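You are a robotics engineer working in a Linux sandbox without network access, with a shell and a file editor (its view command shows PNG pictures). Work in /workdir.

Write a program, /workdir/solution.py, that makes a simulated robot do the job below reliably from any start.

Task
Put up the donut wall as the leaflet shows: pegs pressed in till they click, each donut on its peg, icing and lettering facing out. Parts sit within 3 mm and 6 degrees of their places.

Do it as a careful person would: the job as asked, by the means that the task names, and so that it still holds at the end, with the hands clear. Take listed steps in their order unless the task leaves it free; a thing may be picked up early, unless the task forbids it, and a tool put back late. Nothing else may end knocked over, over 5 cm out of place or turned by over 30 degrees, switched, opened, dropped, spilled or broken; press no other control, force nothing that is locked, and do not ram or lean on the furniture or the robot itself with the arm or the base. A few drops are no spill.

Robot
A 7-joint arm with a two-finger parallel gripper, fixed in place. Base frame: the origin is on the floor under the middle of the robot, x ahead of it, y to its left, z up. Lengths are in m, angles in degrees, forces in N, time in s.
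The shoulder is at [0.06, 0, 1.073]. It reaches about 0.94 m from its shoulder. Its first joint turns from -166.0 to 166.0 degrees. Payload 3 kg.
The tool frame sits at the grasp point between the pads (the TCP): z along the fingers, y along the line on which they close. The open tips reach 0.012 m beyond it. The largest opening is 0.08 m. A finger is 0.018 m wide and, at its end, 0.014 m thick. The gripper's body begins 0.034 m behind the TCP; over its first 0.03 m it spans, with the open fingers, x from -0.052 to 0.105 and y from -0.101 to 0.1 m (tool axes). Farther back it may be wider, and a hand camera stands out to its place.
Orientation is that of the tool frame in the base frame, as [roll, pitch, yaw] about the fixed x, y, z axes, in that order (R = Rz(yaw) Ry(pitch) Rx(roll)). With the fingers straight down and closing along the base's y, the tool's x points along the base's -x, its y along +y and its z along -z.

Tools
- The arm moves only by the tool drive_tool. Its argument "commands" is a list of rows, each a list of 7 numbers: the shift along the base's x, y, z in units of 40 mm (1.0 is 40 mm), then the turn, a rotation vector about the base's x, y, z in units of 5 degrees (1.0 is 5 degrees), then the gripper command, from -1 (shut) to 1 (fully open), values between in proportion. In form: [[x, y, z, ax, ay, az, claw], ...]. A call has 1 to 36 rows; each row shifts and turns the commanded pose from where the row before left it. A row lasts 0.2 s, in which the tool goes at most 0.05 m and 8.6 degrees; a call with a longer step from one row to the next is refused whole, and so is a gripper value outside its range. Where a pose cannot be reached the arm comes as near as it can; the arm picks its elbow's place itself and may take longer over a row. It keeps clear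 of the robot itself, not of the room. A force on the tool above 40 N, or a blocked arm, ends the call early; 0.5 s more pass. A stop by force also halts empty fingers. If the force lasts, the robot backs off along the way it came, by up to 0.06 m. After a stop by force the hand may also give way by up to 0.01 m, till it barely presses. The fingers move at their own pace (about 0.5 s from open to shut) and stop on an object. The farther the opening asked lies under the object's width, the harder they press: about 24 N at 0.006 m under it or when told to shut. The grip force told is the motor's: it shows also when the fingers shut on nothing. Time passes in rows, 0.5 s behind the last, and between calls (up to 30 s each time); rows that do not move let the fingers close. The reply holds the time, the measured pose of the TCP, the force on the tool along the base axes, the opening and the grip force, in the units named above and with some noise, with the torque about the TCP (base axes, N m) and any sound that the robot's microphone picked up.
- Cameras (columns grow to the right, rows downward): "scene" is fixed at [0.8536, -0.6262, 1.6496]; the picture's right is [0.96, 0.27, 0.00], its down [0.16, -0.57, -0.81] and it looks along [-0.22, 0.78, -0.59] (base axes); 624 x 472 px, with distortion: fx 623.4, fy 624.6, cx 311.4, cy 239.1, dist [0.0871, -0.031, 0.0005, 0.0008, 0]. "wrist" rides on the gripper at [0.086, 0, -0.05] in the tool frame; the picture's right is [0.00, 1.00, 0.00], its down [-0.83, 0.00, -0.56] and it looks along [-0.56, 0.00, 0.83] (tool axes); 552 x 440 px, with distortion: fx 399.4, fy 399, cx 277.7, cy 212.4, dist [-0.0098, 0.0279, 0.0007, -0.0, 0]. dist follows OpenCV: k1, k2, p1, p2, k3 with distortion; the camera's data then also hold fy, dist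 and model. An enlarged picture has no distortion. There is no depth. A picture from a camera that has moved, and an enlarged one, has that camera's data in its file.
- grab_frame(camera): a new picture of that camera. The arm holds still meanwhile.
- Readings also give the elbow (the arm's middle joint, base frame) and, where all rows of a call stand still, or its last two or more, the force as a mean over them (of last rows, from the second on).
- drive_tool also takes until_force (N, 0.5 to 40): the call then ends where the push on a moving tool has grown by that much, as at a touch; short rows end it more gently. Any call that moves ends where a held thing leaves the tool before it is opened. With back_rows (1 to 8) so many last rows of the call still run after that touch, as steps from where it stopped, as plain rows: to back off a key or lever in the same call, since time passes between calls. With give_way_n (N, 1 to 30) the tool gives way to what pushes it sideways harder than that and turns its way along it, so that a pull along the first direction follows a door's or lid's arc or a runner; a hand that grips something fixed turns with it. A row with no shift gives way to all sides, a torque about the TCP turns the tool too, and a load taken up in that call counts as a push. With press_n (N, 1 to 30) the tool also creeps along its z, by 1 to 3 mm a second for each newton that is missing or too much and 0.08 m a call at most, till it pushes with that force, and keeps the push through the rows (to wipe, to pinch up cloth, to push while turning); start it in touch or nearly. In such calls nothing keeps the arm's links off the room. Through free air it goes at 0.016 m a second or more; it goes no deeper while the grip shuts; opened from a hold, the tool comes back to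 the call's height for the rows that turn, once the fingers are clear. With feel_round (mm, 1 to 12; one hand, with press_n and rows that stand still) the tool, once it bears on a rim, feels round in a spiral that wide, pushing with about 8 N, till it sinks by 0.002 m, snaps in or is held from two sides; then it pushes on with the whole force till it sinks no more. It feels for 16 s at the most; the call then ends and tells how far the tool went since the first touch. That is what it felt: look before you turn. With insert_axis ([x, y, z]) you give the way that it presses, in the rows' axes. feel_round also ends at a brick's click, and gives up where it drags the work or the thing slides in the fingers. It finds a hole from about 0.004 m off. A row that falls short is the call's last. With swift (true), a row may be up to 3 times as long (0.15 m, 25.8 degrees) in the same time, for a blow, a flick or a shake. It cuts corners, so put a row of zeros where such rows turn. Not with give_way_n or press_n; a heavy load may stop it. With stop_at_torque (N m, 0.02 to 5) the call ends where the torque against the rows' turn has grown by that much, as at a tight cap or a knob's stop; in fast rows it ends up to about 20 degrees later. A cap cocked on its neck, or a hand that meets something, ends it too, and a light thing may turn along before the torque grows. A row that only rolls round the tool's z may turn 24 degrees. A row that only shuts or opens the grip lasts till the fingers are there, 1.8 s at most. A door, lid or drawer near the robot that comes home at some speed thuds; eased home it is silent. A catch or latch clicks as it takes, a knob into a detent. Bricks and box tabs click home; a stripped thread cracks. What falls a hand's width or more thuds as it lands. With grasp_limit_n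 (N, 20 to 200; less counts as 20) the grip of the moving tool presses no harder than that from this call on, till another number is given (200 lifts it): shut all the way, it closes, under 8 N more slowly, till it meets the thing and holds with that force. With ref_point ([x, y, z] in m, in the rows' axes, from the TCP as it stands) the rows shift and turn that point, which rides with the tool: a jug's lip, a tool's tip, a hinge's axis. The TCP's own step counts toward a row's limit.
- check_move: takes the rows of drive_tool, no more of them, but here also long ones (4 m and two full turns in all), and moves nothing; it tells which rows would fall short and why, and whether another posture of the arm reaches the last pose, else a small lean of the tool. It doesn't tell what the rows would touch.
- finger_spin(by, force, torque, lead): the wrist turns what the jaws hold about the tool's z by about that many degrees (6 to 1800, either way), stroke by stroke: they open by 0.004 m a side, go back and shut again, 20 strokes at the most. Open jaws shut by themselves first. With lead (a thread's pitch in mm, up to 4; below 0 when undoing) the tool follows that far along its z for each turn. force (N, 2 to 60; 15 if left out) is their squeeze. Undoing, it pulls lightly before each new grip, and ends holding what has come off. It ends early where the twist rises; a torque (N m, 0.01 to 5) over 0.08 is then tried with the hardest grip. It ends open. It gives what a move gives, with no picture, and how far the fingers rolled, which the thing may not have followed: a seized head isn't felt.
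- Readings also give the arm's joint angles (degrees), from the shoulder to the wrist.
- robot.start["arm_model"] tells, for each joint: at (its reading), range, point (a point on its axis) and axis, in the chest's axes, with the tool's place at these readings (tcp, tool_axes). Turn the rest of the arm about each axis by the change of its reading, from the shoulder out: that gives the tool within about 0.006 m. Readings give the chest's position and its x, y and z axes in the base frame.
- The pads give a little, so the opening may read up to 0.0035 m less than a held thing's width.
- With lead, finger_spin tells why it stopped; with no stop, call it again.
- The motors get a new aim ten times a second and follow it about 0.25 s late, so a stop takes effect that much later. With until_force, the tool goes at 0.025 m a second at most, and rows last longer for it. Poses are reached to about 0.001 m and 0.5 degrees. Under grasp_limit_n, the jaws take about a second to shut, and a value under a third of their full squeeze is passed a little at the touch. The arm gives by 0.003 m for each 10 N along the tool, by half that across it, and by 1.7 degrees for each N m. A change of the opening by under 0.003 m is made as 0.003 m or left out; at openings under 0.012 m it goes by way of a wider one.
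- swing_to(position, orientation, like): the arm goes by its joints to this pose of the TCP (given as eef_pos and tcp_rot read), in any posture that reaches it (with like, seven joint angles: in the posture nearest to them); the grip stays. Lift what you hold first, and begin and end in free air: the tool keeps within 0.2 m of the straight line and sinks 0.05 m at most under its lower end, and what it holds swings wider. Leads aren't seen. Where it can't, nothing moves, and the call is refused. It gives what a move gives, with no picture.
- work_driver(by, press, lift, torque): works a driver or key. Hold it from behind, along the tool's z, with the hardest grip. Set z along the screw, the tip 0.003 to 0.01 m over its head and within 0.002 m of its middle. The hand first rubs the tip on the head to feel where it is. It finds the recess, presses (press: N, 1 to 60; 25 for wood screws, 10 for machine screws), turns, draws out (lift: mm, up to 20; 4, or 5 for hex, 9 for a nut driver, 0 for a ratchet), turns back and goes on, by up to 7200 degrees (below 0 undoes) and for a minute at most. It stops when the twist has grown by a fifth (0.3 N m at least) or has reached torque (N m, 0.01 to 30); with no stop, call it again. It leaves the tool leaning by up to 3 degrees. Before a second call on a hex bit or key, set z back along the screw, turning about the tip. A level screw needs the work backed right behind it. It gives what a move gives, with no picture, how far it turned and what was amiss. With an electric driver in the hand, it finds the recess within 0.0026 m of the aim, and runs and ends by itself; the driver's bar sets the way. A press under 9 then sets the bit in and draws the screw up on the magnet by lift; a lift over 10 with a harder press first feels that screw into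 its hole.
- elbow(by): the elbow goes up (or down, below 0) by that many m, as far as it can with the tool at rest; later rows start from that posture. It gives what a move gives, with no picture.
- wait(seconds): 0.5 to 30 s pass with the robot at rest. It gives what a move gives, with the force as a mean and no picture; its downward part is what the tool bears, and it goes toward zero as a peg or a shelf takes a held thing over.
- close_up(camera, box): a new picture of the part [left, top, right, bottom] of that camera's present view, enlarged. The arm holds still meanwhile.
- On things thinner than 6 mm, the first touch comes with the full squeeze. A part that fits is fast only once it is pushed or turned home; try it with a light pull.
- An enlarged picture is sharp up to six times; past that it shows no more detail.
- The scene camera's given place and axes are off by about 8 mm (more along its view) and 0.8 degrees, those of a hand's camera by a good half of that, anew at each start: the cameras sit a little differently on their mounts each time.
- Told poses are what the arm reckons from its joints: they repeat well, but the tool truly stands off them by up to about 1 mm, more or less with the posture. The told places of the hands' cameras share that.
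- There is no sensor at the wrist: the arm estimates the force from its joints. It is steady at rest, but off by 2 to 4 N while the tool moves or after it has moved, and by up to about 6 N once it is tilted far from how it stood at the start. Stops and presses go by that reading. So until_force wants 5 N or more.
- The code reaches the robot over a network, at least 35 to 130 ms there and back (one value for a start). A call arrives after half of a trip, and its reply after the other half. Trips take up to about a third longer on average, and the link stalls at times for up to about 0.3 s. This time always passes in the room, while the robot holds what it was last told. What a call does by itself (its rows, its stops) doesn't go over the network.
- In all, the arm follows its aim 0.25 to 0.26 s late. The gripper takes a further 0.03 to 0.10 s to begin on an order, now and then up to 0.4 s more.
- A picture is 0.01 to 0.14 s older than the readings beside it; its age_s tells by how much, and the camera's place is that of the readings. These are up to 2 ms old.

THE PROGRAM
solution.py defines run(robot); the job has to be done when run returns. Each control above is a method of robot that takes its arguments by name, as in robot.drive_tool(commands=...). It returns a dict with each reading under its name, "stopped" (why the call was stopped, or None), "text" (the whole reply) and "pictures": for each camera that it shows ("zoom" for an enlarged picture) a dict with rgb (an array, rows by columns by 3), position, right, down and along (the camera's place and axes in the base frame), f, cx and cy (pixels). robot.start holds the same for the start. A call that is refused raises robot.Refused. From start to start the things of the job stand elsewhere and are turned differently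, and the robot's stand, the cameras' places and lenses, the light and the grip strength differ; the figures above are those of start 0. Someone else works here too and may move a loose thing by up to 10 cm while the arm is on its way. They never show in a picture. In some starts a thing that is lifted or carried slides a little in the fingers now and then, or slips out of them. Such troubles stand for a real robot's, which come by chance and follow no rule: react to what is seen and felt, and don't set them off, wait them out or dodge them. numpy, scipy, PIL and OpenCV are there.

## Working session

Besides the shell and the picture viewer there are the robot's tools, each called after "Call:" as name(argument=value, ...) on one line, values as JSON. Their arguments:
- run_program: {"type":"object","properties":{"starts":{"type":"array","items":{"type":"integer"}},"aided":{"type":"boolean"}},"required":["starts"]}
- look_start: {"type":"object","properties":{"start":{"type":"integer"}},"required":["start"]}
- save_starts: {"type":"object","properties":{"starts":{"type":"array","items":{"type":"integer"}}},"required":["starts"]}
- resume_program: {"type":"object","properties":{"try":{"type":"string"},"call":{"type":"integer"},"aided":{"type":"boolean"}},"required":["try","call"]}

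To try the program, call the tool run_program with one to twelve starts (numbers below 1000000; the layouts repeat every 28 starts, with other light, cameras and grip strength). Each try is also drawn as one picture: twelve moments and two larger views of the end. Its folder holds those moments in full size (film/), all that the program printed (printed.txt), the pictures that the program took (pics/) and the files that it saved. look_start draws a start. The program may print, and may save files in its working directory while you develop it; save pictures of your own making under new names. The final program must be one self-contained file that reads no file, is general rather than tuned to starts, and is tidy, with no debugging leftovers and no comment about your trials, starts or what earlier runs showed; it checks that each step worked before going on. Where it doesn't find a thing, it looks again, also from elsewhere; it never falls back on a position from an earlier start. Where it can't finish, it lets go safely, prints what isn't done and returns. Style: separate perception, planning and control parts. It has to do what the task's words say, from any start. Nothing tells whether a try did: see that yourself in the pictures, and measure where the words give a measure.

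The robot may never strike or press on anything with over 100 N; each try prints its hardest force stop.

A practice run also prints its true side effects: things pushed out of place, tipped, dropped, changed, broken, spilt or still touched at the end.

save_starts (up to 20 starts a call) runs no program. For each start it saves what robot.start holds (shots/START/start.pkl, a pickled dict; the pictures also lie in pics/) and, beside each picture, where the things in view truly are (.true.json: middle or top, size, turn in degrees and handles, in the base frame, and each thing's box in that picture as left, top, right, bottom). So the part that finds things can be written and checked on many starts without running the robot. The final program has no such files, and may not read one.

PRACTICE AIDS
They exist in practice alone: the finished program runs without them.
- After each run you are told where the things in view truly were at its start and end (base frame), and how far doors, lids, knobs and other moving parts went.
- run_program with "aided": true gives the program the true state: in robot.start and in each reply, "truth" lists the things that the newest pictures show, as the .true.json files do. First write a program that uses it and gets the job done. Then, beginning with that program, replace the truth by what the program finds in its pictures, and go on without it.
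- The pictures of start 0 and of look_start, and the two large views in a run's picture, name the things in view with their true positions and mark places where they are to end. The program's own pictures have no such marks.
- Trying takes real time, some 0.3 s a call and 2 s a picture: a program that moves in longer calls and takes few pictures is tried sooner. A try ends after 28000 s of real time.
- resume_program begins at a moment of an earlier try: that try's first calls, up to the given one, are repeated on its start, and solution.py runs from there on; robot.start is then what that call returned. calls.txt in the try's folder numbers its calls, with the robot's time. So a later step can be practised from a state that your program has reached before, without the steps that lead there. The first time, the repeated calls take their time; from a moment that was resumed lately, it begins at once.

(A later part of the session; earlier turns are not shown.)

```bash
cd /workdir && wc -l src/* && cat dev/plan.py && cat src/c2_grasps.py
```

```text
   138 src/a_head.py
   321 src/b1_camera.py
   175 src/b2_things.py
   172 src/b3_small.py
    83 src/b4_wall.py
   153 src/b5_fallen.py
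   277 src/c1_kin.py
   141 src/c2_grasps.py
   150 src/d1_arm.py
   142 src/d2_bench.py
   728 src/d3_job.py
  2480 total
exec(open('/workdir/dev/lib.py').read())
exec(''.join(open(f).read() for f in sorted(glob.glob('/workdir/src/d*.py'))))
class FR:
    start=dict(tcp_rot=[-180,0,-180],eef_pos=[0.2154,0.4126,1.0658],opening=0.08,grip_force=0); start['joint angles']=[69.3,-18,0,138.8,0,59.1,69.4]
def world(run,stage):
    S=shots(run); job=Job(FR); foot=np.array(json.load(open(run+'/state.json'))['foot']); job.note_foot(foot); job.table=job.foot; job.room.furnish(foot)
    T=[i for i in S if i['kind']=='scene'][-1]['truth']+[t for i in S[:12] for t in i['truth']]
    g=lambda n:[t for t in T if n in t['name']][0]
    job.board_up=True; job.sign_up=stage>0; job.pegs_in=set(range(1,6)) if stage==1 else set(range(6)) if stage>1 else set(); job.note_wall(job.seat)
    h=g('board holder'); job.room.things['board holder']=[Box.on(standing(*h['centre'][:2],h['yaw']),BOARD_HOLDER)]
    h=g('peg holder'); job.peg_holder=standing(*h['centre'][:2],h['yaw']); job.note_pegs([]); job.room.expect_unseen(0.022 if stage else 0.06)
    tgt=carry(foot,(-0.15,0,0)); best=min((i for i in S if i['kind']=='wrist' and 'survey' in i['tag']),key=lambda i:np.linalg.norm(place(ground(pic_of(i),TABLE_Z))-tgt))
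    pic=pic_of(best); job.see_table=lambda:pic; job.off=np.linalg.norm(place(ground(pic,TABLE_Z))-tgt)
    return job,pic
class Done(Exception): pass
def done(*a): raise Done(a)
rng=np.random.default_rng(int(sys.argv[2]) if len(sys.argv)>2 else 0); print0=print; notes=[]
def print(*a): notes.append(a)
def spot(job,pic,need):
    c=clearance_in(pic)
    for _ in range(999):
        p=carry(job.foot,(rng.uniform(-.27,-.09),rng.uniform(-.4,.35),0))
        if c(p[None])[0]>need: return p
for run in ['runs/023_start%d'%k for k in (29,32,36,37,39,48)]:
    for k in range(3):
        mode=sys.argv[1]; job,pic=world(run,dict(donut=2,peg=1,sign=0)[mode]); t0=time.time(); notes.clear(); p=spot(job,pic,0.03 if mode!='sign' else 0.05); yaw=rng.uniform(0,360)
        loc=carry(inverse(job.foot),p).round(2)[:2]
        try:
            if mode=='donut':
                d=shift(p+(0.0105 if k<2 else 0.027)*Z)@turn(Z,yaw)@turn(Y,180 if k<2 else 90); job.take_donut=done; job.lay_out_donut('pink',d,pic)
            if mode=='peg':
                peg=shift(p+0.006*Z)@turn(Z,yaw)@turn(Y,90)@turn(Z,rng.uniform(0,360)); job.find_fallen=lambda *a:[(peg,None)]; job.arm.travel=done
                room=job.room.supposing(fallen=[peg_box(peg)]); o=room.choose(grasps(room,peg,LYING_PEG_HOLDS,0.03,0.055,0.03),job.arm.joints,lambda o: job.room.choose(job.peg_ways(0,o.hold),o.joints))
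                if not o: raise Trouble('none')
                w=job.room.choose(job.peg_ways(0,o.hold),o.joints); notes.append((round(o.cost,1),'tilt',np.degrees(np.arcsin(-o.hold[2,2])).round(),'roll',round(heading(-w.hold[:,2])),round(w.cost,1))); done()
            if mode=='sign':
                sg=shift(p+(0.01 if k<2 else 0.021)*Z)@turn(Z,yaw)@turn(Y,(90,-90,180)[k])@shift(0,0,-0.021); job.note_sign(sg); job.take_sign=lambda o,w:(notes.append((round(o.cost,1),w)),done())
                job.fetch_sign()
        except Done: print0(run[-2:],k,loc,'ok %.1fs'%(time.time()-t0),notes,round(job.off,2))
        except Trouble as e: print0(run[-2:],k,loc,'FAIL %.1fs'%(time.time()-t0),e,round(job.off,2))
# ------------------------------------------------------------------------------------------------
# Planning: views, grasps and ways into place
# ------------------------------------------------------------------------------------------------
# How far the board can rock in its slot.
ROCK = 2.0
# Azimuths from straight ahead, elevations, distance and roll.
CALIBRATION_VIEWS = [((0, 25, -25), (74, 66), 0.5, 0), ((0,), (60, 52), 0.32, 0), ((-90, -65), (62, 70, 80), 0.28, 0),
                     ((0,), (70, 62, 54), 0.30, 180), ((90, 65), (62, 70, 80), 0.28, 0)]


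def viewpoint(target, azimuth, elevation, distance, roll=0.0):
    """The tool pose from which the camera looks at the target, along this azimuth and so steeply down.

    With no roll the hand rides under the camera's far side; with a roll of 180, under its near side.
    """
    along = bearing(azimuth) * np.cos(np.radians(elevation)) - Z * np.sin(np.radians(elevation))
    right = bearing(azimuth + 90)
    camera = pose(np.c_[right, np.cross(along, right), along], target - distance * along)
    return camera @ turn(Z, roll) @ inverse(CAMERA)


def downward(position, azimuth):
    """The tool pose with the fingers straight down and the camera toward this azimuth."""
    return pose(np.c_[bearing(azimuth), bearing(azimuth - 90), -Z], position)


def views(room, target, azimuths, elevations, distance):
    """Unblocked views of the target. Azimuths and elevations come in the order of preference."""
    options = [Option(0.12 * (i + j), [viewpoint(target, azimuth, elevation, distance, roll)])
               for i, azimuth in enumerate(azimuths) for j, elevation in enumerate(elevations) for roll in (0, 180)]
    gaps = room.hand_gap([option.tools[0] for option in options], 0.08)
    tall = [box for name in ("board", "leaflet") for box in room.things.get(name, []) if not box.holds(target, 0.02)]
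    return [option for option, gap in zip(options, gaps)
            if gap > 0.02 and not any(box.hides(place(option.tools[0] @ CAMERA), target) for box in tall)]


def grasps(room, thing, holds, opening, back, lift):
    """The ways to take a thing: from `back` behind the hold, then up by `lift`.

    `holds` are pairs of a cost and the tool's pose in the thing's frame. Tight ones cost more.
    """
    tools = np.array([thing @ hold for _, hold in holds])
    holds, tools = list(itertools.compress(holds, within_reach(tools))), tools[within_reach(tools)]
    if not holds:
        return []
    paths = [tools @ shift(0, 0, -back * share) for share in (1, 0.5, 0.2, 0)]
    gaps = np.min([room.hand_gap(path, opening, but=("unseen", "table")) for path in paths], 0)
    above = box_gaps(tools, HAND_BOXES + finger_boxes(opening), room.things["table"])
    return [Option(cost + 60 * max(0.012 - gap, 0), [start, tool, shift(0, 0, lift) @ tool], hold)
            for (cost, hold), start, tool, gap, height in zip(holds, paths[0], tools, gaps, above)
            if gap > 0.002 and height > 0.0008]


def edge_holds(heights, offsets, tilts, skews=(0,), rolls=(0,)):
    """Holds from above on a thing that is thin along its x: off its middle, tilted in its plane, askew to it."""
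    return [(12 * abs(offset) + 0.03 * abs(tilt) + 0.02 * abs(skew) + 0.04 * abs(roll) + 60 * (height - heights[0]),
             downward((0, offset, height), side + skew) @ turn(Y, tilt) @ turn(X, roll))
            for height, offset, side, tilt, skew, roll in itertools.product(heights, offsets, (90, -90), tilts, skews, rolls)]


def pinched(thing, tool):
    """The pose that a light box takes when the fingers shut on it."""
    axis = np.cross(max([*thing[:3, :3].T, *-thing[:3, :3].T], key=lambda normal: normal @ tool[:3, 1]), tool[:3, 1])
    return shift(place(tool)) @ turn(unit(axis), np.degrees(np.arcsin(np.linalg.norm(axis)))) @ shift(-place(tool)) @ thing


def round_holds(height, tilts=(0,)):
    """Holds from above on a round thing, from every side; tilted ones are shallower."""
    return [(0.06 * abs(tilt), downward((0, 0, 0), azimuth) @ turn(Y, tilt) @ shift(0, 0, -height - 0.00012 * abs(tilt)))
            for azimuth in range(0, 360, 15) for tilt in tilts]


BOARD_HOLDS = [(cost + 100 * abs(hold[1, 3]), hold)
               for cost, hold in edge_holds((0.190, 0.194, 0.198), either_way(0.02), either_way(8, 16, 24, 32, 40))]
SIGN_HOLDS = edge_holds((0.033, 0.037), either_way(0.02), either_way(10, 20, 30))
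SIGN_FETCHES = edge_holds((0.030, 0.037), either_way(0.017, 0.034, 0.048), (-20, 0, 20, 28, 35, 42), either_way(20, 32),
                          either_way(12, 21, 28))
PEG_HOLDS = round_holds(PEG_BODY - 0.008)
DONUT_HOLDS = round_holds(0.004, (*either_way(12, 24, 36), 48))

# Holds for things that have fallen: near the sign's ends, across a peg, and all round a donut.
SIGN_END_HOLDS = [(2 + 200 * (height - 0.007) + 0.02 * abs(tilt - 45) + 0.08 * abs(skew),
                   shift(SIGN[2] / 2 * Z) @ turn(Y, roll) @ downward((0, 0.05 * end, height), 90 * side + skew) @ turn(Y, -end * side * tilt))
                  for roll, end, side, height, tilt, skew in itertools.product(
                      (0, 90, 180, 270), (1, -1), (1, -1), (0.007, 0.009), (-15, 0, 15, 30, 45, 60), either_way(20))]
LYING_PEG_HOLDS = [(0.02 * tilt + 600 * spare, downward((0, 0, 0.035), azimuth) @ shift(-0.007 - 0.00012 * tilt - spare, 0, 0)
                    @ turn(Y, tilt - 90)) for azimuth in range(0, 360, 6) for tilt in (0, 12, 20, 27) for spare in (0.0003, 0.0015)]
TURNING_HOLDS = [(200 * back, downward((0, 0, 0), azimuth) @ turn(Y, tilt) @ shift(0, 0, -back))
                 for azimuth in range(0, 360, 15) for tilt in range(-180, 180, 12) for back in (0.002, 0.005, 0.008)]


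def upright_hold(hold):
    """The same hold on a round thing, with the thing's frame turned so that the camera is toward its x."""
    return turn(Z, -90 - heading(hold[:, 1])) @ hold


def on_end(hold):
    """The pose over a spot in which the sign stands on one end, with the hand that so holds it at the other."""
    return shift(SIGN[1] / 2 * Z) @ turn(X, 90 * np.sign(hold[1, 3])) @ shift(-SIGN[2] / 2 * Z)


def laying(hold):
    """The best pose over a spot in which to let go of a donut so held, so that it ends icing up; and its cost.

    The hand may keep it from lying level or from touching the table; then it topples or sinks the rest of the way.
    """
    hand, ways = np.concatenate([box.filled(1) for box in HAND_BOXES + finger_boxes(0.072)]), []
    for tilt in either_way(15, 30, 45, 55, 62, 68):
        resting = DONUT_HEIGHT / 2 + 0.018 * abs(np.sin(np.radians(tilt))) + 0.002
        height = max(resting, 0.006 - carry(turn(Y, tilt) @ hold, hand)[:, 2].min())
        ways.append((0.03 * abs(tilt) + 150 * (height - resting), shift(0, 0, height) @ turn(Y, tilt)))
    return min(ways, key=lambda way: way[0])


def free_places(room, clearance, hold, boxes):
    """The ways to set a thing down on bare table. The hold and its boxes are given from the spot that it is to go on."""
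    outline = np.concatenate([box.filled(0.012) for box in boxes])
    hand = np.concatenate([box.moved(hold).filled(0.02) for box in HAND_BOXES + finger_boxes(0.07)])
    spots = carry(room.middle, grid(np.r_[-0.23:-0.09:0.022], np.r_[-0.4:0.4:0.03], [0]))
    things = [shift(spot) @ turn(Z, yaw) for spot in spots[clearance(spots) > 0.03] for yaw in range(0, 360, 24)]
    spaces = [clearance(carry(thing, outline)).min() * clearance(carry(thing, hand[hand[:, 2] < 0.015])).all() for thing in things]
    options = [Option(40 * max(0.04 - space, 0) + 3 * abs(np.linalg.norm((place(thing) - SHOULDER)[:2]) - 0.52),
                      [shift(0, 0, 0.06) @ thing @ hold, thing @ hold, thing @ hold @ shift(0, 0, -0.06)], thing)
               for thing, space in zip(things, spaces) if space > 0.008]
    if not options:
        return []
    gaps = room.hand_gap([option.tools[1:] for option in options], 0.07, but=("table", "unseen")).reshape(-1, 2).min(1)
    usable = (gaps > 0.012) & within_reach(np.array([option.tools[1] for option in options]))
    return sorted(itertools.compress(options, usable), key=lambda option: option.cost)[:150]


def corner_first(side):
    """The board's poses, from its seat, that bring one corner into the slot and then the whole edge.

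    The corner is drawn across the slot till it drops in, and along it to its end.
    """
    corner, rim = side * BOARD[1] / 2 * Y, SLOT[2]
    stages = [(-4, -14, 14, 5, 3), (-4, -14, -3, 5, 3), (5, -14, -3.5, 5, 3), (0, -14, -5, 5, 0), (0, -14, -10, 5, 0),
              (0, 4, -10, 5, 0), (0, 4, -11, 0, 0), (0, 1, -17, 0, 0)]
    return [shift(corner + np.array([x, side * y, z]) / 1000 + rim * Z) @ turn(Y, -lean) @ turn(X, -side * tilt) @ shift(-corner)
            for x, y, z, tilt, lean in stages]
```

```bash
cd /workdir && cat src/a_head.py src/c1_kin.py
```

```text
"""Puts up the donut wall: board into the foot, sign on its tab, six pegs, six donuts.

Poses are 4 x 4 matrices in the base frame; lengths are in m and angles in degrees, but for the
planner's joint vectors, which are in radians. The frames of the foot, the board and the sign have
their origin in the middle of the underside, x away from the onlooker, y to the left and z up.
A peg's frame lies in its shoulder and a donut's in its middle, with z out of the wall.
"""
import collections
import contextlib
import copy
import functools
import itertools
import warnings

import cv2
import numpy as np
from scipy import ndimage
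from scipy.spatial.transform import Rotation

# ------------------------------------------------------------------------------------------------
# The kit and the leaflet's plan
# ------------------------------------------------------------------------------------------------
TABLE_Z = 0.74
FOOT = np.array([0.140, 0.290, 0.032])
SLOT = np.array([0.0128, 0.261, 0.024])
SLOT_X = -0.004
BOARD = np.array([0.012, 0.260, 0.200])
TAB = np.array([0.010, 0.060, 0.016])
BOARD_HOLDER = np.array([0.080, 0.120, 0.035])
SIGN = np.array([0.020, 0.130, 0.042])
PEG_RADIUS, PEG_BODY, PEG_TENON = 0.006, 0.042, 0.009
PEG_HOLDER = np.array([0.084, 0.136, 0.016])
PEG_PITCH = 0.048
DONUT_RADIUS, DONUT_HOLE, DONUT_HEIGHT = 0.027, 0.0087, 0.020
DONUT_STANDOFF, DONUT_SAG = 0.0165, 0.0027
HOLE_RADIUS = 0.00425
HOLES = [(y, z) for z in (0.158, 0.082) for y in (0.085, 0.0, -0.085)]
PEG_ORDER = [3, 4, 5, 1, 2, 0]
ICINGS = ["pink", "brown", "white", "white", "pink", "brown"]

X, Y, Z = np.eye(3)


class Trouble(Exception):
    """A step did not work."""


class Missing(Trouble):
    """A thing was looked for everywhere in vain."""


# ------------------------------------------------------------------------------------------------
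# Geometry
# ------------------------------------------------------------------------------------------------
def unit(v):
    return v / np.maximum(np.linalg.norm(v, axis=-1, keepdims=True), 1e-12)


def pose(rotation=np.eye(3), position=(0, 0, 0)):
    result = np.eye(4)
    result[:3, :3], result[:3, 3] = rotation, position
    return result


def shift(*offset):
    return pose(position=offset if len(offset) == 3 else offset[0])


def turn(axis, degrees):
    return pose(cv2.Rodrigues(np.radians(degrees) * np.asarray(axis, float))[0])


def inverse(frame):
    return pose(frame[:3, :3].T, -frame[:3, :3].T @ frame[:3, 3])


def carry(frame, points):
    return np.asarray(points) @ frame[:3, :3].T + frame[:3, 3]


def place(frame):
    return frame[:3, 3]


def nudge(step):
    """The small motion that a shift (m) and a rotation vector (degrees) stand for."""
    return pose(cv2.Rodrigues(np.radians(np.asarray(step[3:6], float)))[0], step[:3])


def difference(start, end):
    """Shift and rotation vector (degrees) from one pose to another, in base axes."""
    rotation = Rotation.from_matrix(end[:3, :3] @ start[:3, :3].T)
    return place(end) - place(start), rotation.as_rotvec(degrees=True)


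def apart(first, second):
    """Distance and angle between two poses."""
    return tuple(np.linalg.norm(part) for part in difference(first, second))


def standing(x, y, yaw, z=TABLE_Z):
    return shift(x, y, z) @ turn(Z, yaw)


def heading(vector):
    return np.degrees(np.arctan2(vector[1], vector[0]))


def bearing(degrees):
    return np.array([np.cos(np.radians(degrees)), np.sin(np.radians(degrees)), 0.0])


def either_way(*values):
    return (0, *values, *(-value for value in values))


def along_axis(axis, position):
    """A pose whose z is the given axis."""
    axis = unit(axis)
    side = unit(np.cross(axis, X if abs(axis[0]) < 0.9 else Y))
    return pose(np.c_[np.cross(side, axis), side, axis], position)


def on_wall(board, index, standoff=0.0, sag=0.0):
    """The frame of a peg or donut this far out from a hole of the board; its x points up."""
    y, z = HOLES[index]
    return board @ pose(np.c_[Z, Y, -X], (-BOARD[0] / 2 - standoff, y, z - sag))


def donut_place(board, index):
    return on_wall(board, index, DONUT_STANDOFF, DONUT_SAG)


def lean_of(board):
    """How far the board leans back."""
    return -np.degrees(np.arcsin(board[2, 0]))


# ------------------------------------------------------------------------------------------------
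# Planning: kinematics, clearance and routes
# ------------------------------------------------------------------------------------------------
SHOULDER = np.array([0.06, 0, 1.073])
UPPER_ARM, FOREARM, HAND = np.array([[0.0825, 0, 0.316], [-0.0825, 0, 0.384], [-0.088, 0, 0.207]])
LIMITS = np.radians([[-164, 164], [-99, 99], [-164, 164], [6, 174], [-164, 164], [-33, 179], [-209, 119]])
JOINT_COST = np.array([1.0, 1.0, 0.8, 0.8, 0.6, 0.6, 0.4])
# Link (0 upper arm, 1 forearm, 2 its turning part, 3 wrist), place in the link, radius.
ARM_BALLS = [(0, (0, 0, 0.12), 0.07), (0, (0, 0, 0.22), 0.07), (0, (0.0825, 0.045, 0.316), 0.065),
             (0, (0.0825, -0.045, 0.316), 0.065), (1, (-0.0825, 0, 0.09), 0.065), (1, (-0.0825, 0, 0.16), 0.062),
             (2, (0, 0.06, -0.16), 0.045), (2, (0, 0.08, -0.11), 0.04), (2, (0, 0.08, -0.06), 0.042),
             (2, (0, 0.07, 0), 0.055), (3, (0, 0, 0), 0.052), (3, (-0.045, 0, 0), 0.05), (3, (-0.088, 0, -0.015), 0.05),
             (3, (-0.088, 0, 0.025), 0.048), (3, (-0.088, 0, 0.065), 0.046)]
HAND_BOXES = [Box.between(np.eye(4), low, high) for low, high in (
    ((-0.022, -0.102, -0.065), (0.022, 0.102, -0.034)), ((-0.031, -0.102, -0.105), (0.031, 0.102, -0.065)),
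    ((-0.052, -0.017, -0.085), (-0.025, 0.017, -0.044)), ((0.025, -0.015, -0.112), (0.095, 0.015, -0.075)),
    ((0.071, -0.02, -0.082), (0.107, 0.02, -0.046)), ((-0.042, -0.042, -0.16), (0.042, 0.042, -0.105)))]


def spin(angle, i, j):
    """Rotation matrices that turn axis i toward axis j."""
    result = np.zeros(np.shape(angle) + (3, 3))
    result[..., 3 - i - j, 3 - i - j] = 1
    result[..., i, i] = result[..., j, j] = np.cos(angle)
    result[..., j, i], result[..., i, j] = np.sin(angle), -np.sin(angle)
    return result


def about_z(angle):
    return spin(angle, 0, 1)


def about_y(angle):
    return spin(angle, 2, 0)


def forward(joints):
    """The tool's poses, and the rotation and origin of each link."""
    q = np.moveaxis(np.asarray(joints), -1, 0)
    upper = about_z(q[0]) @ about_y(q[1]) @ about_z(q[2])
    fore, elbow = upper @ about_y(q[3]), SHOULDER + upper @ UPPER_ARM
    roll, wrist = fore @ about_z(q[4]), elbow + fore @ FOREARM
    hand = roll @ about_y(q[5])
    tool = np.zeros(hand.shape[:-2] + (4, 4))
    tool[..., :3, :3], tool[..., :3, 3], tool[..., 3, 3] = hand @ about_z(q[6]), wrist + hand @ HAND, 1
    return tool, [(upper, SHOULDER), (fore, elbow), (roll, wrist), (hand, wrist)]


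def leeway(joints):
    """How far the joints are from their limits, and the elbow from being straight."""
    return np.minimum(np.minimum(joints - LIMITS[:, 0], LIMITS[:, 1] - joints).min(-1), joints[..., 3] - 0.58)


def within_reach(tools):
    """Whether the arm is long enough for these poses of the tool."""
    flange = tools[:, :3, 3] - HAND[2] * tools[:, :3, 2] - SHOULDER
    along, across = (flange * tools[:, :3, 2]).sum(1), np.linalg.norm(np.cross(flange, tools[:, :3, 2]), axis=1)
    return np.hypot(along, across + HAND[0]) < np.linalg.norm(UPPER_ARM) + np.linalg.norm(FOREARM) - 0.002


def postures(tool):
    """All postures that reach this pose of the tool, sampled along the last joint."""
    q7 = np.arange(*LIMITS[6], np.radians(2))
    hand = tool[:3, :3] @ about_z(-q7)
    reach = place(tool) - hand @ HAND - SHOULDER
    upper, fore = np.linalg.norm(UPPER_ARM), np.linalg.norm(FOREARM)
    bend = ((reach * reach).sum(1) - upper ** 2 - fore ** 2) / (2 * upper * fore)
    q4 = np.arccos(np.clip(bend, -1, 1)) + np.arctan2(*UPPER_ARM[::2]) - np.arctan2(*FOREARM[::2])
    in_fore, in_hand = about_y(-q4) @ UPPER_ARM + FOREARM, np.einsum("nji,nj->ni", hand, reach)
    sine = -in_hand[:, 1] / in_fore[:, 0]
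    usable = (np.abs(bend) < 1) & (np.abs(sine) <= 1)
    q7, hand, q4, in_fore, in_hand, sine = (item[usable] for item in (q7, hand, q4, in_fore, in_hand, sine))
    found = []
    for q5 in (np.arcsin(sine), np.copysign(np.pi, sine) - np.arcsin(sine)):
        q6 = np.arctan2(in_fore[:, 0] * np.cos(q5), in_fore[:, 2]) - np.arctan2(in_hand[:, 0], in_hand[:, 2])
        q6 = (q6 + np.pi) % (2 * np.pi) - np.pi
        arm = hand @ about_y(-q6) @ about_z(-q5) @ about_y(-q4)
        for s in (1, -1):
            found.append(np.c_[np.arctan2(s * arm[:, 1, 2], s * arm[:, 0, 2]), s * np.arccos(arm[:, 2, 2].clip(-1, 1)),
                               np.arctan2(s * arm[:, 2, 1], -s * arm[:, 2, 0]), q4, q5, q6, q7])
    found = np.vstack(found)
    return found[leeway(found) > 0.02]


def joint_distance(first, second):
    return np.linalg.norm((first - second) * JOINT_COST, axis=-1)


def stacked(boxes):
    return np.array([box.frame for box in boxes]), np.array([box.half for box in boxes])


def point_gaps(points, frames, half):
    """The distance of each point from each of the stacked boxes."""
    local = np.einsum("bji,...bj->...bi", frames[:, :3, :3], points[..., None, :] - frames[:, :3, 3])
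    return np.linalg.norm(np.maximum(np.abs(local) - half, 0), axis=-1)


def box_gaps(tools, carried, obstacles):
    """For each tool pose, a lower bound of the gap between the boxes that it carries and the obstacles."""
    (frames, own), (others, other) = stacked(carried), stacked(obstacles)
    frames = tools[:, None] @ frames
    gaps = point_gaps(frames[..., :3, 3], others, other) - np.linalg.norm(own, axis=1)[:, None]
    near = np.nonzero(gaps < 0.05)
    frames, own, others, other = frames[near[:2]], own[near[1]], others[near[2]], other[near[2]]
    axes = frames[:, :3, :3].swapaxes(1, 2) @ others[:, :3, :3]
    offset, size = np.einsum("nji,nj->ni", frames[:, :3, :3], others[:, :3, 3] - frames[:, :3, 3]), np.abs(axes)
    gap = np.maximum((np.abs(offset) - own - np.einsum("nij,nj->ni", size, other)).max(1),
                     (np.abs(np.einsum("nij,ni->nj", axes, offset)) - other - np.einsum("nij,ni->nj", size, own)).max(1))
    for i, j in itertools.product(range(3), repeat=2):
        a, b, c, d = (i + 1) % 3, (i + 2) % 3, (j + 1) % 3, (j + 2) % 3
        across = (np.abs(offset[:, b] * axes[:, a, j] - offset[:, a] * axes[:, b, j])
                  - own[:, a] * size[:, b, j] - own[:, b] * size[:, a, j]
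                  - other[:, c] * size[:, i, d] - other[:, d] * size[:, i, c])
        length = np.sqrt(np.maximum(1 - axes[:, i, j] ** 2, 0))
        gap = np.where(length > 0.05, np.maximum(gap, across / np.maximum(length, 0.05)), gap)
    gaps[near] = np.maximum(gaps[near], gap)
    return gaps.min((1, 2))


def arm_gaps(joints, obstacles):
    """For each posture, the gap between the arm's links and the obstacles or the arm's own column."""
    links = forward(joints)[1]
    balls = np.stack([links[link][1] + links[link][0] @ np.array(at) for link, at, _ in ARM_BALLS], 1)
    radii = np.array([radius for _, _, radius in ARM_BALLS])
    room = point_gaps(balls, *stacked(obstacles)).min(-1) - radii
    above = np.maximum(balls[:, 6:, 2] - SHOULDER[2], 0)
    column = np.hypot(np.linalg.norm(balls[:, 6:, :2] - SHOULDER[:2], axis=-1), above) - radii[6:] - 0.1
    return np.minimum(room.min(1), column.min(1))


# A way to do something: the tool's poses in turn, how it holds a thing, and the posture to begin in.
Option = collections.namedtuple("Option", "cost tools hold joints", defaults=(None, None))


class Room:
    """What the arm has to keep clear of: named lists of boxes."""

    def __init__(self):
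        self.things = {"table": [Box.between(np.eye(4), (-2, -2, 0), (2, 2, TABLE_Z))],
                       "mast": [Box.between(np.eye(4), (-0.21, 0.11, 0), (-0.09, 0.23, 2))]}
        self.middle = np.eye(4)
        self.expect_unseen(0.23)

    def expect_unseen(self, height):
        """Things that have not been found yet may be this tall."""
        self.things["unseen"] = [Box.between(np.eye(4), (-2, -2, 0), (2, 2, TABLE_Z + height))]

    def furnish(self, foot):
        """Enters what stands round the foot: the wall, the leaflet and the light-up letters."""
        self.middle, leaflet = foot, foot @ shift(0.085, 0, 0) @ turn(Y, 35)
        self.things.update(wall=[Box.between(foot, (0.32, -2, 0), (1, 2, 2))],
                           leaflet=[Box.between(leaflet, (0, -0.50, 0), (0.2, -0.02, 0.34))],
                           letters=[Box.between(foot, (-0.03, 0.55, 0), (0.1, 2, 0.045)),
                                    Box.between(foot, (0.0, 0.57, 0), (0.09, 2, 0.22))])

    def supposing(self, **changes):
        """The room as it would be after these changes."""
        room = Room()
        room.things = {**self.things, **changes}
        return room

    def boxes(self, but=()):
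        return [box for name, boxes in self.things.items() if name not in but for box in boxes]

    def boxes_of(self, *names):
        return [box for name in names for box in self.things.get(name, [])]

    def hand_gap(self, tools, opening, load=(), but=()):
        return box_gaps(np.reshape(tools, (-1, 4, 4)), HAND_BOXES + finger_boxes(opening) + list(load), self.boxes(but))

    def inside(self, points):
        """How far points lie within the table's edges."""
        x, y, _ = np.moveaxis(carry(inverse(self.middle), points), -1, 0)
        return np.min([x + 0.295, 0.3 - x, y + 0.455, 0.7 - y], 0)

    def exposure(self, joints):
        """How high a carried thing is over the table; near and beyond its edges that counts for more."""
        points = forward(joints)[0][:, :3, 3]
        return points[:, 2] - TABLE_Z + 2 * np.maximum(0.07 - self.inside(points), 0)

    def gap(self, joints, opening, load, up=None):
        """The clearance of each posture; none where the tool's direction `up` leans too far."""
        tools = forward(joints)[0]
        own = Box.between(shift(SHOULDER), (-0.1, -0.1, -0.4), (0.1, 0.1, 0.1))
        carried = HAND_BOXES + finger_boxes(opening) + list(load)
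        gap = np.minimum(box_gaps(tools, carried, self.boxes() + [own]), arm_gaps(joints, self.boxes()))
        return gap if up is None else np.where(tools[:, 2, :3] @ up > 0.85, gap, -1)

    def follow(self, tools, near=None):
        """The best posture from which the arm can run through these poses in turn, and its cost."""
        joints = cost = None
        for tool in reversed(tools):
            here = postures(tool)
            if not len(here):
                return None, np.inf
            gap = arm_gaps(here, self.boxes())
            own = (8 * np.maximum(0.25 - leeway(here), 0) + 40 * np.maximum(0.04 - gap, 0)
                   + 4 * np.maximum(SHOULDER[2] + 0.05 - forward(here)[1][1][1][:, 2], 0))
            own[gap < 0.008] = np.inf
            if joints is not None:
                way = joint_distance(here[:, None], joints)
                own = np.maximum(own, (cost + np.where(way < 1.0, 0.3 * way, np.inf)).min(1))
            joints, cost = here, own
        if near is not None:
            cost = cost + 0.3 * joint_distance(joints, near)
        return (joints[np.argmin(cost)], cost.min()) if np.isfinite(cost.min()) else (None, np.inf)

    def choose(self, options, near, sequel=lambda option: option):
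        """The best option, with the posture to begin it in, or None. `sequel` tells how it would go on, if it can."""
        best, lowest = None, np.inf
        for option in sorted(options, key=lambda option: option.cost):
            if option.cost >= lowest:
                break
            joints, effort = self.follow(option.tools, near)
            option = option._replace(joints=joints)
            then = option.cost + effort < lowest and sequel(option)
            total = option.cost + effort + 0.3 * joint_distance(joints, then.joints) if then else np.inf
            if total < lowest:
                best, lowest = option, total
        return best

    def route(self, start, goal, held, margin, detour, random):
        """Postures by which the arm gets to the goal with this margin, or None. `held` is as for `gap`.

        The exposure stays within `detour` of that at the ends. A tree grows from either end till the two meet.
        """
        ends = np.array([start, goal])
        end_gaps, ceiling = self.gap(ends, *held), self.exposure(ends).max() + detour

        def advance(first, second):
            """How far the arm gets from one posture toward another, and whether that is all the way."""
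            way = np.linspace(first, second, 2 + int(joint_distance(first, second) / 0.04))
            need = np.minimum(margin, (end_gaps - 0.004 + 2 * margin * joint_distance(way[:, None], ends)).min(1))
            for k in range(0, len(way), 16):
                stretch = way[k:k + 16]
                blocked = np.flatnonzero((self.gap(stretch, *held) < need[k:k + 16]) | (self.exposure(stretch) > ceiling))
                if len(blocked):
                    return way[max(k + blocked[0] - 3, 0)], False
            return second, True

        def grow(tree, target):
            path = min(tree, key=lambda path: joint_distance(path[-1], target))
            reached, arrived = advance(path[-1], target)
            if joint_distance(reached, path[-1]) > 0.05 or arrived:
                path = path + [reached]
                tree.append(path)
            return path, arrived

        def straighten(path):
            path = [stop for a, b in zip(path, path[1:]) for stop in np.linspace(a, b, 4)[:-1]] + path[-1:]
            kept = [0]
            while kept[-1] < len(path) - 1:
                kept.append(next((k for k in range(len(path) - 1, kept[-1] + 1, -1) if advance(path[kept[-1]], path[k])[1]),
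                                 kept[-1] + 1))
            return [path[k] for k in kept]

        if advance(start, goal)[1]:
            return [goal]
        trees, upward = ([[start]], [[goal]]), []
        for (rise, draw), end in itertools.product(((0.05, 0), (0.15, 0), (0.15, 0.2), (0.28, 0), (0.28, 0.2)), ends):
            tool = forward(end)[0]
            higher = postures(shift(rise * Z + draw * (SHOULDER - place(tool))) @ tool)
            upward.append(higher[np.argmin(joint_distance(higher, end))] if len(higher) else end)
        for count in range(600):
            side = count % 2
            around = trees[side][random.integers(len(trees[side]))][-1]
            target = around + 0.4 * random.random() * (ends[1 - side] - around) + 0.6 * random.random() * random.standard_normal(7)
            target = upward[count] if count < len(upward) else np.clip(target, LIMITS[:, 0] + 0.1, LIMITS[:, 1] - 0.1)
            path, _ = grow(trees[side], np.maximum(target, [-9, -9, -9, 0.6, -9, -9, -9]))
            other, met = grow(trees[1 - side], path[-1])
            if met:
                path = path + other[-2::-1]
                return straighten(straighten(path if side else path[::-1])[::-1])[1:]
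        return None
```

```bash
cd /workdir && cat src/d1_arm.py src/d2_bench.py
```

```text
# ------------------------------------------------------------------------------------------------
# Control: the arm
# ------------------------------------------------------------------------------------------------
class Dropped(Trouble):
    """The held thing has left the fingers."""


# What the hand carries: its boxes and the direction to keep up, in the tool frame; a check that it
# is still there; and the tool's pose at which it was taken.
Load = collections.namedtuple("Load", "boxes up present origin", defaults=((), None, None, None))


class Arm:
    """Moves the robot and keeps track of its commanded pose, its grip and what it has heard."""

    def __init__(self, robot, room):
        self.robot, self.room = robot, room
        self.reading = robot.start
        self.aim = self.tool
        self.width, self.load = 0.08, Load()
        self.mount, self.gain = np.eye(4), np.ones(3)
        self.clicked = False
        self.random = np.random.default_rng(0)

    @property
    def tool(self):
        rotation = Rotation.from_euler("xyz", self.reading["tcp_rot"], degrees=True)
        return pose(rotation.as_matrix(), self.reading["eef_pos"])

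    @property
    def joints(self):
        return np.radians(self.reading["joint angles"])

    @property
    def opening(self):
        return self.reading["opening"]

    @property
    def squeeze(self):
        return self.reading["grip_force"]

    @property
    def alarmed(self):
        """Whether the last call was cut short since the grip went slack."""
        return "left the tool" in (self.reading["stopped"] or "")

    def _note(self, reading):
        self.reading = reading
        self.clicked |= any("heard" in line and ("snap" in line or "click" in line) for line in reading["text"].splitlines())
        if reading["stopped"]:
            self.aim = self.tool
        if self.load.present and (self.alarmed or self.opening < 0.005 or self.squeeze < 0.4) and not self.load.present():
            self.load = Load()
            raise Dropped("it slipped out of the fingers")

    def _drive(self, steps, **options):
        """Runs rows of (shift, rotation vector). Returns whether all of them ran."""
        claw = float(np.clip(self.width / 0.04 - 1, -1, 1))
        rows = [[*map(float, way / 0.04), *map(float, twist / 5), claw] for way, twist in steps]
        for first in range(0, len(rows), 36):
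            self._note(self.robot.drive_tool(commands=rows[first:first + 36], **options))
            if self.reading["stopped"]:
                return False
        return True

    def toward(self, goal, speed=0.15, **options):
        """Moves the commanded pose in a straight line to the goal. Returns whether it got there."""
        for _ in range(4):
            way, twist = difference(self.aim, goal)
            rows = max(np.linalg.norm(way) / (0.2 * speed), np.linalg.norm(twist) / min(7.0, 60 * speed))
            shares = np.ones(1 + int(rows)) if rows < 2 else np.r_[0.3, 0.7, np.ones(int(rows)), 0.6, 0.2]
            self.aim = goal
            if self._drive([(way * share, twist * share) for share in shares / shares.sum()], **options):
                return True
            if not self.alarmed:
                break
        return False

    def move(self, goal, speed=0.15):
        """A move through free air, which has to arrive."""
        self.toward(goal, speed)
        distance, angle = apart(self.tool, goal)
        if distance > 0.008 or angle > 4:
            self.aim = self.tool
            raise Trouble("the arm did not get to where it was sent")

    def arrive(self, goal, speed=0.08, point=(0, 0, 0)):
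        """A move through free air that brings this point of the tool exactly to its place."""
        self.move(goal, speed)
        for _ in range(2):
            miss = carry(goal, point) - carry(self.tool, point)
            if np.linalg.norm(miss) < 0.0007:
                break
            self.toward(shift(0.7 * miss) @ self.aim, speed)
        if apart(self.aim, self.tool)[0] > 0.002:
            self.aim = self.tool

    def press(self, newtons, axis, feel=None):
        """Pushes along the axis, if asked feeling round for a hole first."""
        options = {"feel_round": feel} if feel else {}
        self._drive([(np.zeros(3), np.zeros(3))] * 10, press_n=newtons, insert_axis=list(map(float, axis)), **options)
        self.aim = self.tool

    def grip(self, width, newtons=200):
        self.width = width
        self._drive([(np.zeros(3), np.zeros(3))], grasp_limit_n=newtons)

    def rest(self, seconds):
        self._note(self.robot.wait(seconds=seconds))

    def _swing(self, joints, splits=2):
        tool = forward(joints)[0]
        with warnings.catch_warnings():
            warnings.simplefilter("ignore")
            angles = Rotation.from_matrix(tool[:3, :3]).as_euler("xyz", degrees=True)
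        try:
            reading = self.robot.swing_to(position=place(tool).tolist(), orientation=angles.tolist(),
                                          like=np.degrees(joints).tolist())
        except self.robot.Refused:
            return splits > 0 and self._swing((self.joints + joints) / 2, splits - 1) and self._swing(joints, splits - 1)
        self.aim = tool
        self._note(reading)
        return not reading["stopped"]

    def get_clear(self):
        """Draws the hand back along its fingers, or lifts it, if it is close to something."""
        tools = [self.tool, self.tool @ shift(0, 0, -0.06), shift(0, 0, 0.06) @ self.tool]
        here, back, up = self.room.hand_gap(tools, self.opening, self.load.boxes, but=["unseen"])
        if here < 0.008 and max(back, up) > here:
            self.toward(tools[1] if back > min(up, 0.008) else tools[2], 0.05, until_force=15)

    def travel(self, goal):
        """Goes to a posture by a route that keeps clear of the room, and a load low over the table."""
        for margin, detour in ((0.035, 0.03), (0.025, 0.07), (0.025, 0.15), (0.025, 9), (0.015, 9), (0.015, 9)):
            held = self.opening, self.load.boxes, self.load.up
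            route = self.room.route(self.joints, goal, held, margin, detour if self.load.boxes else 9, self.random)
            if route is None:
                self.get_clear()
                continue
            stops = [self.joints]
            for node in route:
                stops += list(np.linspace(stops[-1], node, 2 + int(joint_distance(stops[-1], node) / 1.3))[1:])
            if all(self._swing(stop) for stop in stops[1:]):
                return
        raise Trouble("found no way for the arm")

    def look(self):
        return Picture(self.robot.grab_frame(camera="wrist")["pictures"]["wrist"], self.mount, self.gain, self.opening)


# ------------------------------------------------------------------------------------------------
# Control: looking and handling
# ------------------------------------------------------------------------------------------------
SURVEY = {"left": (-0.05, 0.30), "right": (-0.08, -0.27), "front": (-0.15, 0.0), "behind": (0.12, 0.16),
          "far left": (-0.08, 0.46), "far right": (-0.15, -0.40)}
SCREENS = ("foot", "board", "board holder", "leaflet", "letters", "hung sign", "hung donuts", "load")


class Bench:
    """The table and what is known to be on it; finds things, takes them and puts them down."""

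    def __init__(self, robot):
        self.room = Room()
        self.arm = Arm(robot, self.room)
        self.table = None
        self.mishaps = []

    def look(self, but=()):
        """A picture in which the big things that are known, but for those named, count as hiding the view."""
        picture = self.arm.look()
        things = {**self.room.things, "load": [box.moved(picture.tool) for box in self.arm.load.boxes]}
        return picture.behind([box for name in SCREENS if name not in but for box in things.get(name, [])], 0.003)

    def begin(self, options, sequel=lambda option: option):
        """Goes to the beginning of the best option, and returns that option or None."""
        option = self.room.choose(options, self.arm.joints, sequel)
        if option:
            self.arm.travel(option.joints)
        return option

    def view(self, target, azimuths, elevations, distance, but=()):
        """A picture of the target from the handiest of these directions, or None."""
        for further in (0, 0.06, 0.14):
            if self.begin(views(self.room, target, azimuths, elevations, distance + further)):
                return self.look(but)
        return None

    def close_views(self, target, distance, elevations=(62, 72, 50), but=()):
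        """Pictures of the target, each from another side."""
        azimuths = heading(target - SHOULDER) + np.array([-45, 45, -20, 20, 0, -70, 70, -100, 100, -135, 135, 180])
        for _ in range(3):
            picture = len(azimuths) and self.view(target, azimuths, elevations, distance, but)
            if not picture:
                return
            yield picture
            askew = np.abs(np.sin(np.radians(azimuths - heading(target - picture.eye))))
            azimuths = azimuths[np.argsort(-askew)][:np.sum(askew > 0.6)]

    def survey(self, first, but=(), everywhere=True):
        """Wide pictures of the table: of the parts named first, then of the others, then from other sides."""
        names = list(first) + [name for name in SURVEY if name not in first and everywhere]
        for side, distance in ((0, 0.52), (50, 0.42))[:1 + everywhere]:
            for name in names:
                target = carry(self.table, (*SURVEY[name], 0))
                azimuths = heading(target - SHOULDER) + np.array([side, -side, side + 25, -side - 25])
                picture = self.view(target, azimuths, (78, 70, 62, 54), distance, but)
                if picture:
                    yield picture

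    def find_fallen(self, shape, pictures, known, first=()):
        """Follows up these spots, then the shape's paints in wide pictures. Gives each find with its close pictures."""
        size, tried = 2 * np.abs(np.concatenate(list(shape.surfaces.values()))).max(), []
        for spot in itertools.chain(first, (spot for picture in pictures for spot in patches(picture, shape, known)[:4])):
            if self.on_table(shift(spot)) and all(np.linalg.norm(spot - other) > 0.035 for other in tried):
                tried.append(spot)
                self.room.things["fallen"] = [Box.on(standing(*spot[:2], 0), [size + 0.02] * 3)]
                close = list(self.close_views(spot, 0.11 + 1.3 * size, (58, 68, 48)))
                self.room.things["fallen"] = []
                thing = locate(close, shape, spot, known) if len(close) > 1 else None
                if thing is not None:
                    yield thing, close

    def on_table(self, thing):
        return self.room.inside(place(thing)) > -0.015

    def mishaps_at(self, thing):
        """How often something went wrong at the place of this thing."""
        return sum(apart(thing, other)[0] < 0.02 for other in self.mishaps)

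    def descend(self, tool, width):
        """Brings the open fingers round a thing; raises if they meet something on the way."""
        arm = self.arm
        arm.width = width
        arm.move(tool @ shift(0, 0, -0.03))
        before = arm.reading["force"][2]
        arm.toward(tool, 0.05, until_force=8)
        if apart(arm.tool, tool)[0] > 0.003 and arm.reading["stopped"]:
            arm.move(arm.tool @ shift(0, 0, -0.04))
            raise Trouble("the fingers met something")
        bears = arm.reading["force"][2] > before + 4.5
        arm.arrive(shift(0, 0, max(place(arm.tool)[2] - place(tool)[2], 0) + 0.0015) @ tool if bears else tool)

    def hold(self, boxes, present, upright=False):
        """Notes that the things in these boxes are now in the hand."""
        back = inverse(self.arm.tool)
        self.arm.load = Load([box.moved(back) for box in boxes], back[:3, 2] if upright else None, present, self.arm.tool)

    def pinch(self, tool, width, thickness, boxes, upright=False):
        """Takes hold of a rigid thing of this thickness."""
        arm = self.arm
        self.descend(tool, width)
        arm.grip(0)
        if abs(arm.opening - thickness) > 0.004:
            self.let_go(width, 0.06)
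            raise Trouble("the fingers missed their hold")
        self.hold(boxes, lambda: arm.opening > 0.005, upright)

    def let_go(self, width, back):
        """Opens the fingers and draws the hand back along them."""
        self.arm.load = Load()
        self.arm.grip(width)
        self.arm.move(self.arm.aim @ shift(0, 0, -back))

    def set_down(self, tool):
        """Lowers the held thing from above this pose of the tool till it stands, and lets go of it."""
        self.arm.toward(shift(0, 0, -0.002) @ tool, 0.05, until_force=6)
        self.let_go(min(self.arm.opening + 0.022, 0.08), 0.06)

    def put_back(self):
        """Returns the held thing to where it was taken; failing that, sets it down where it is."""
        arm, origin = self.arm, self.arm.load.origin
        try:
            if self.begin([Option(0, [shift(0, 0, 0.05) @ origin, origin])]):
                arm.arrive(shift(0, 0, 0.03) @ origin)
        finally:
            if arm.load.boxes:
                self.set_down(shift(0, 0, (place(origin) - place(arm.tool))[2]) @ arm.tool)

    def see_table(self):
        """A wide picture of the table before the foot."""
        picture = next(self.survey(["front"]), None)
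        if not picture:
            raise Trouble("found no view of the table")
        return picture

    def put_down(self, option):
        """Sets the held thing down in one of the free places."""
        self.arm.travel(option.joints)
        self.arm.move(shift(0, 0, 0.025) @ option.tools[1])
        self.set_down(option.tools[1])
```

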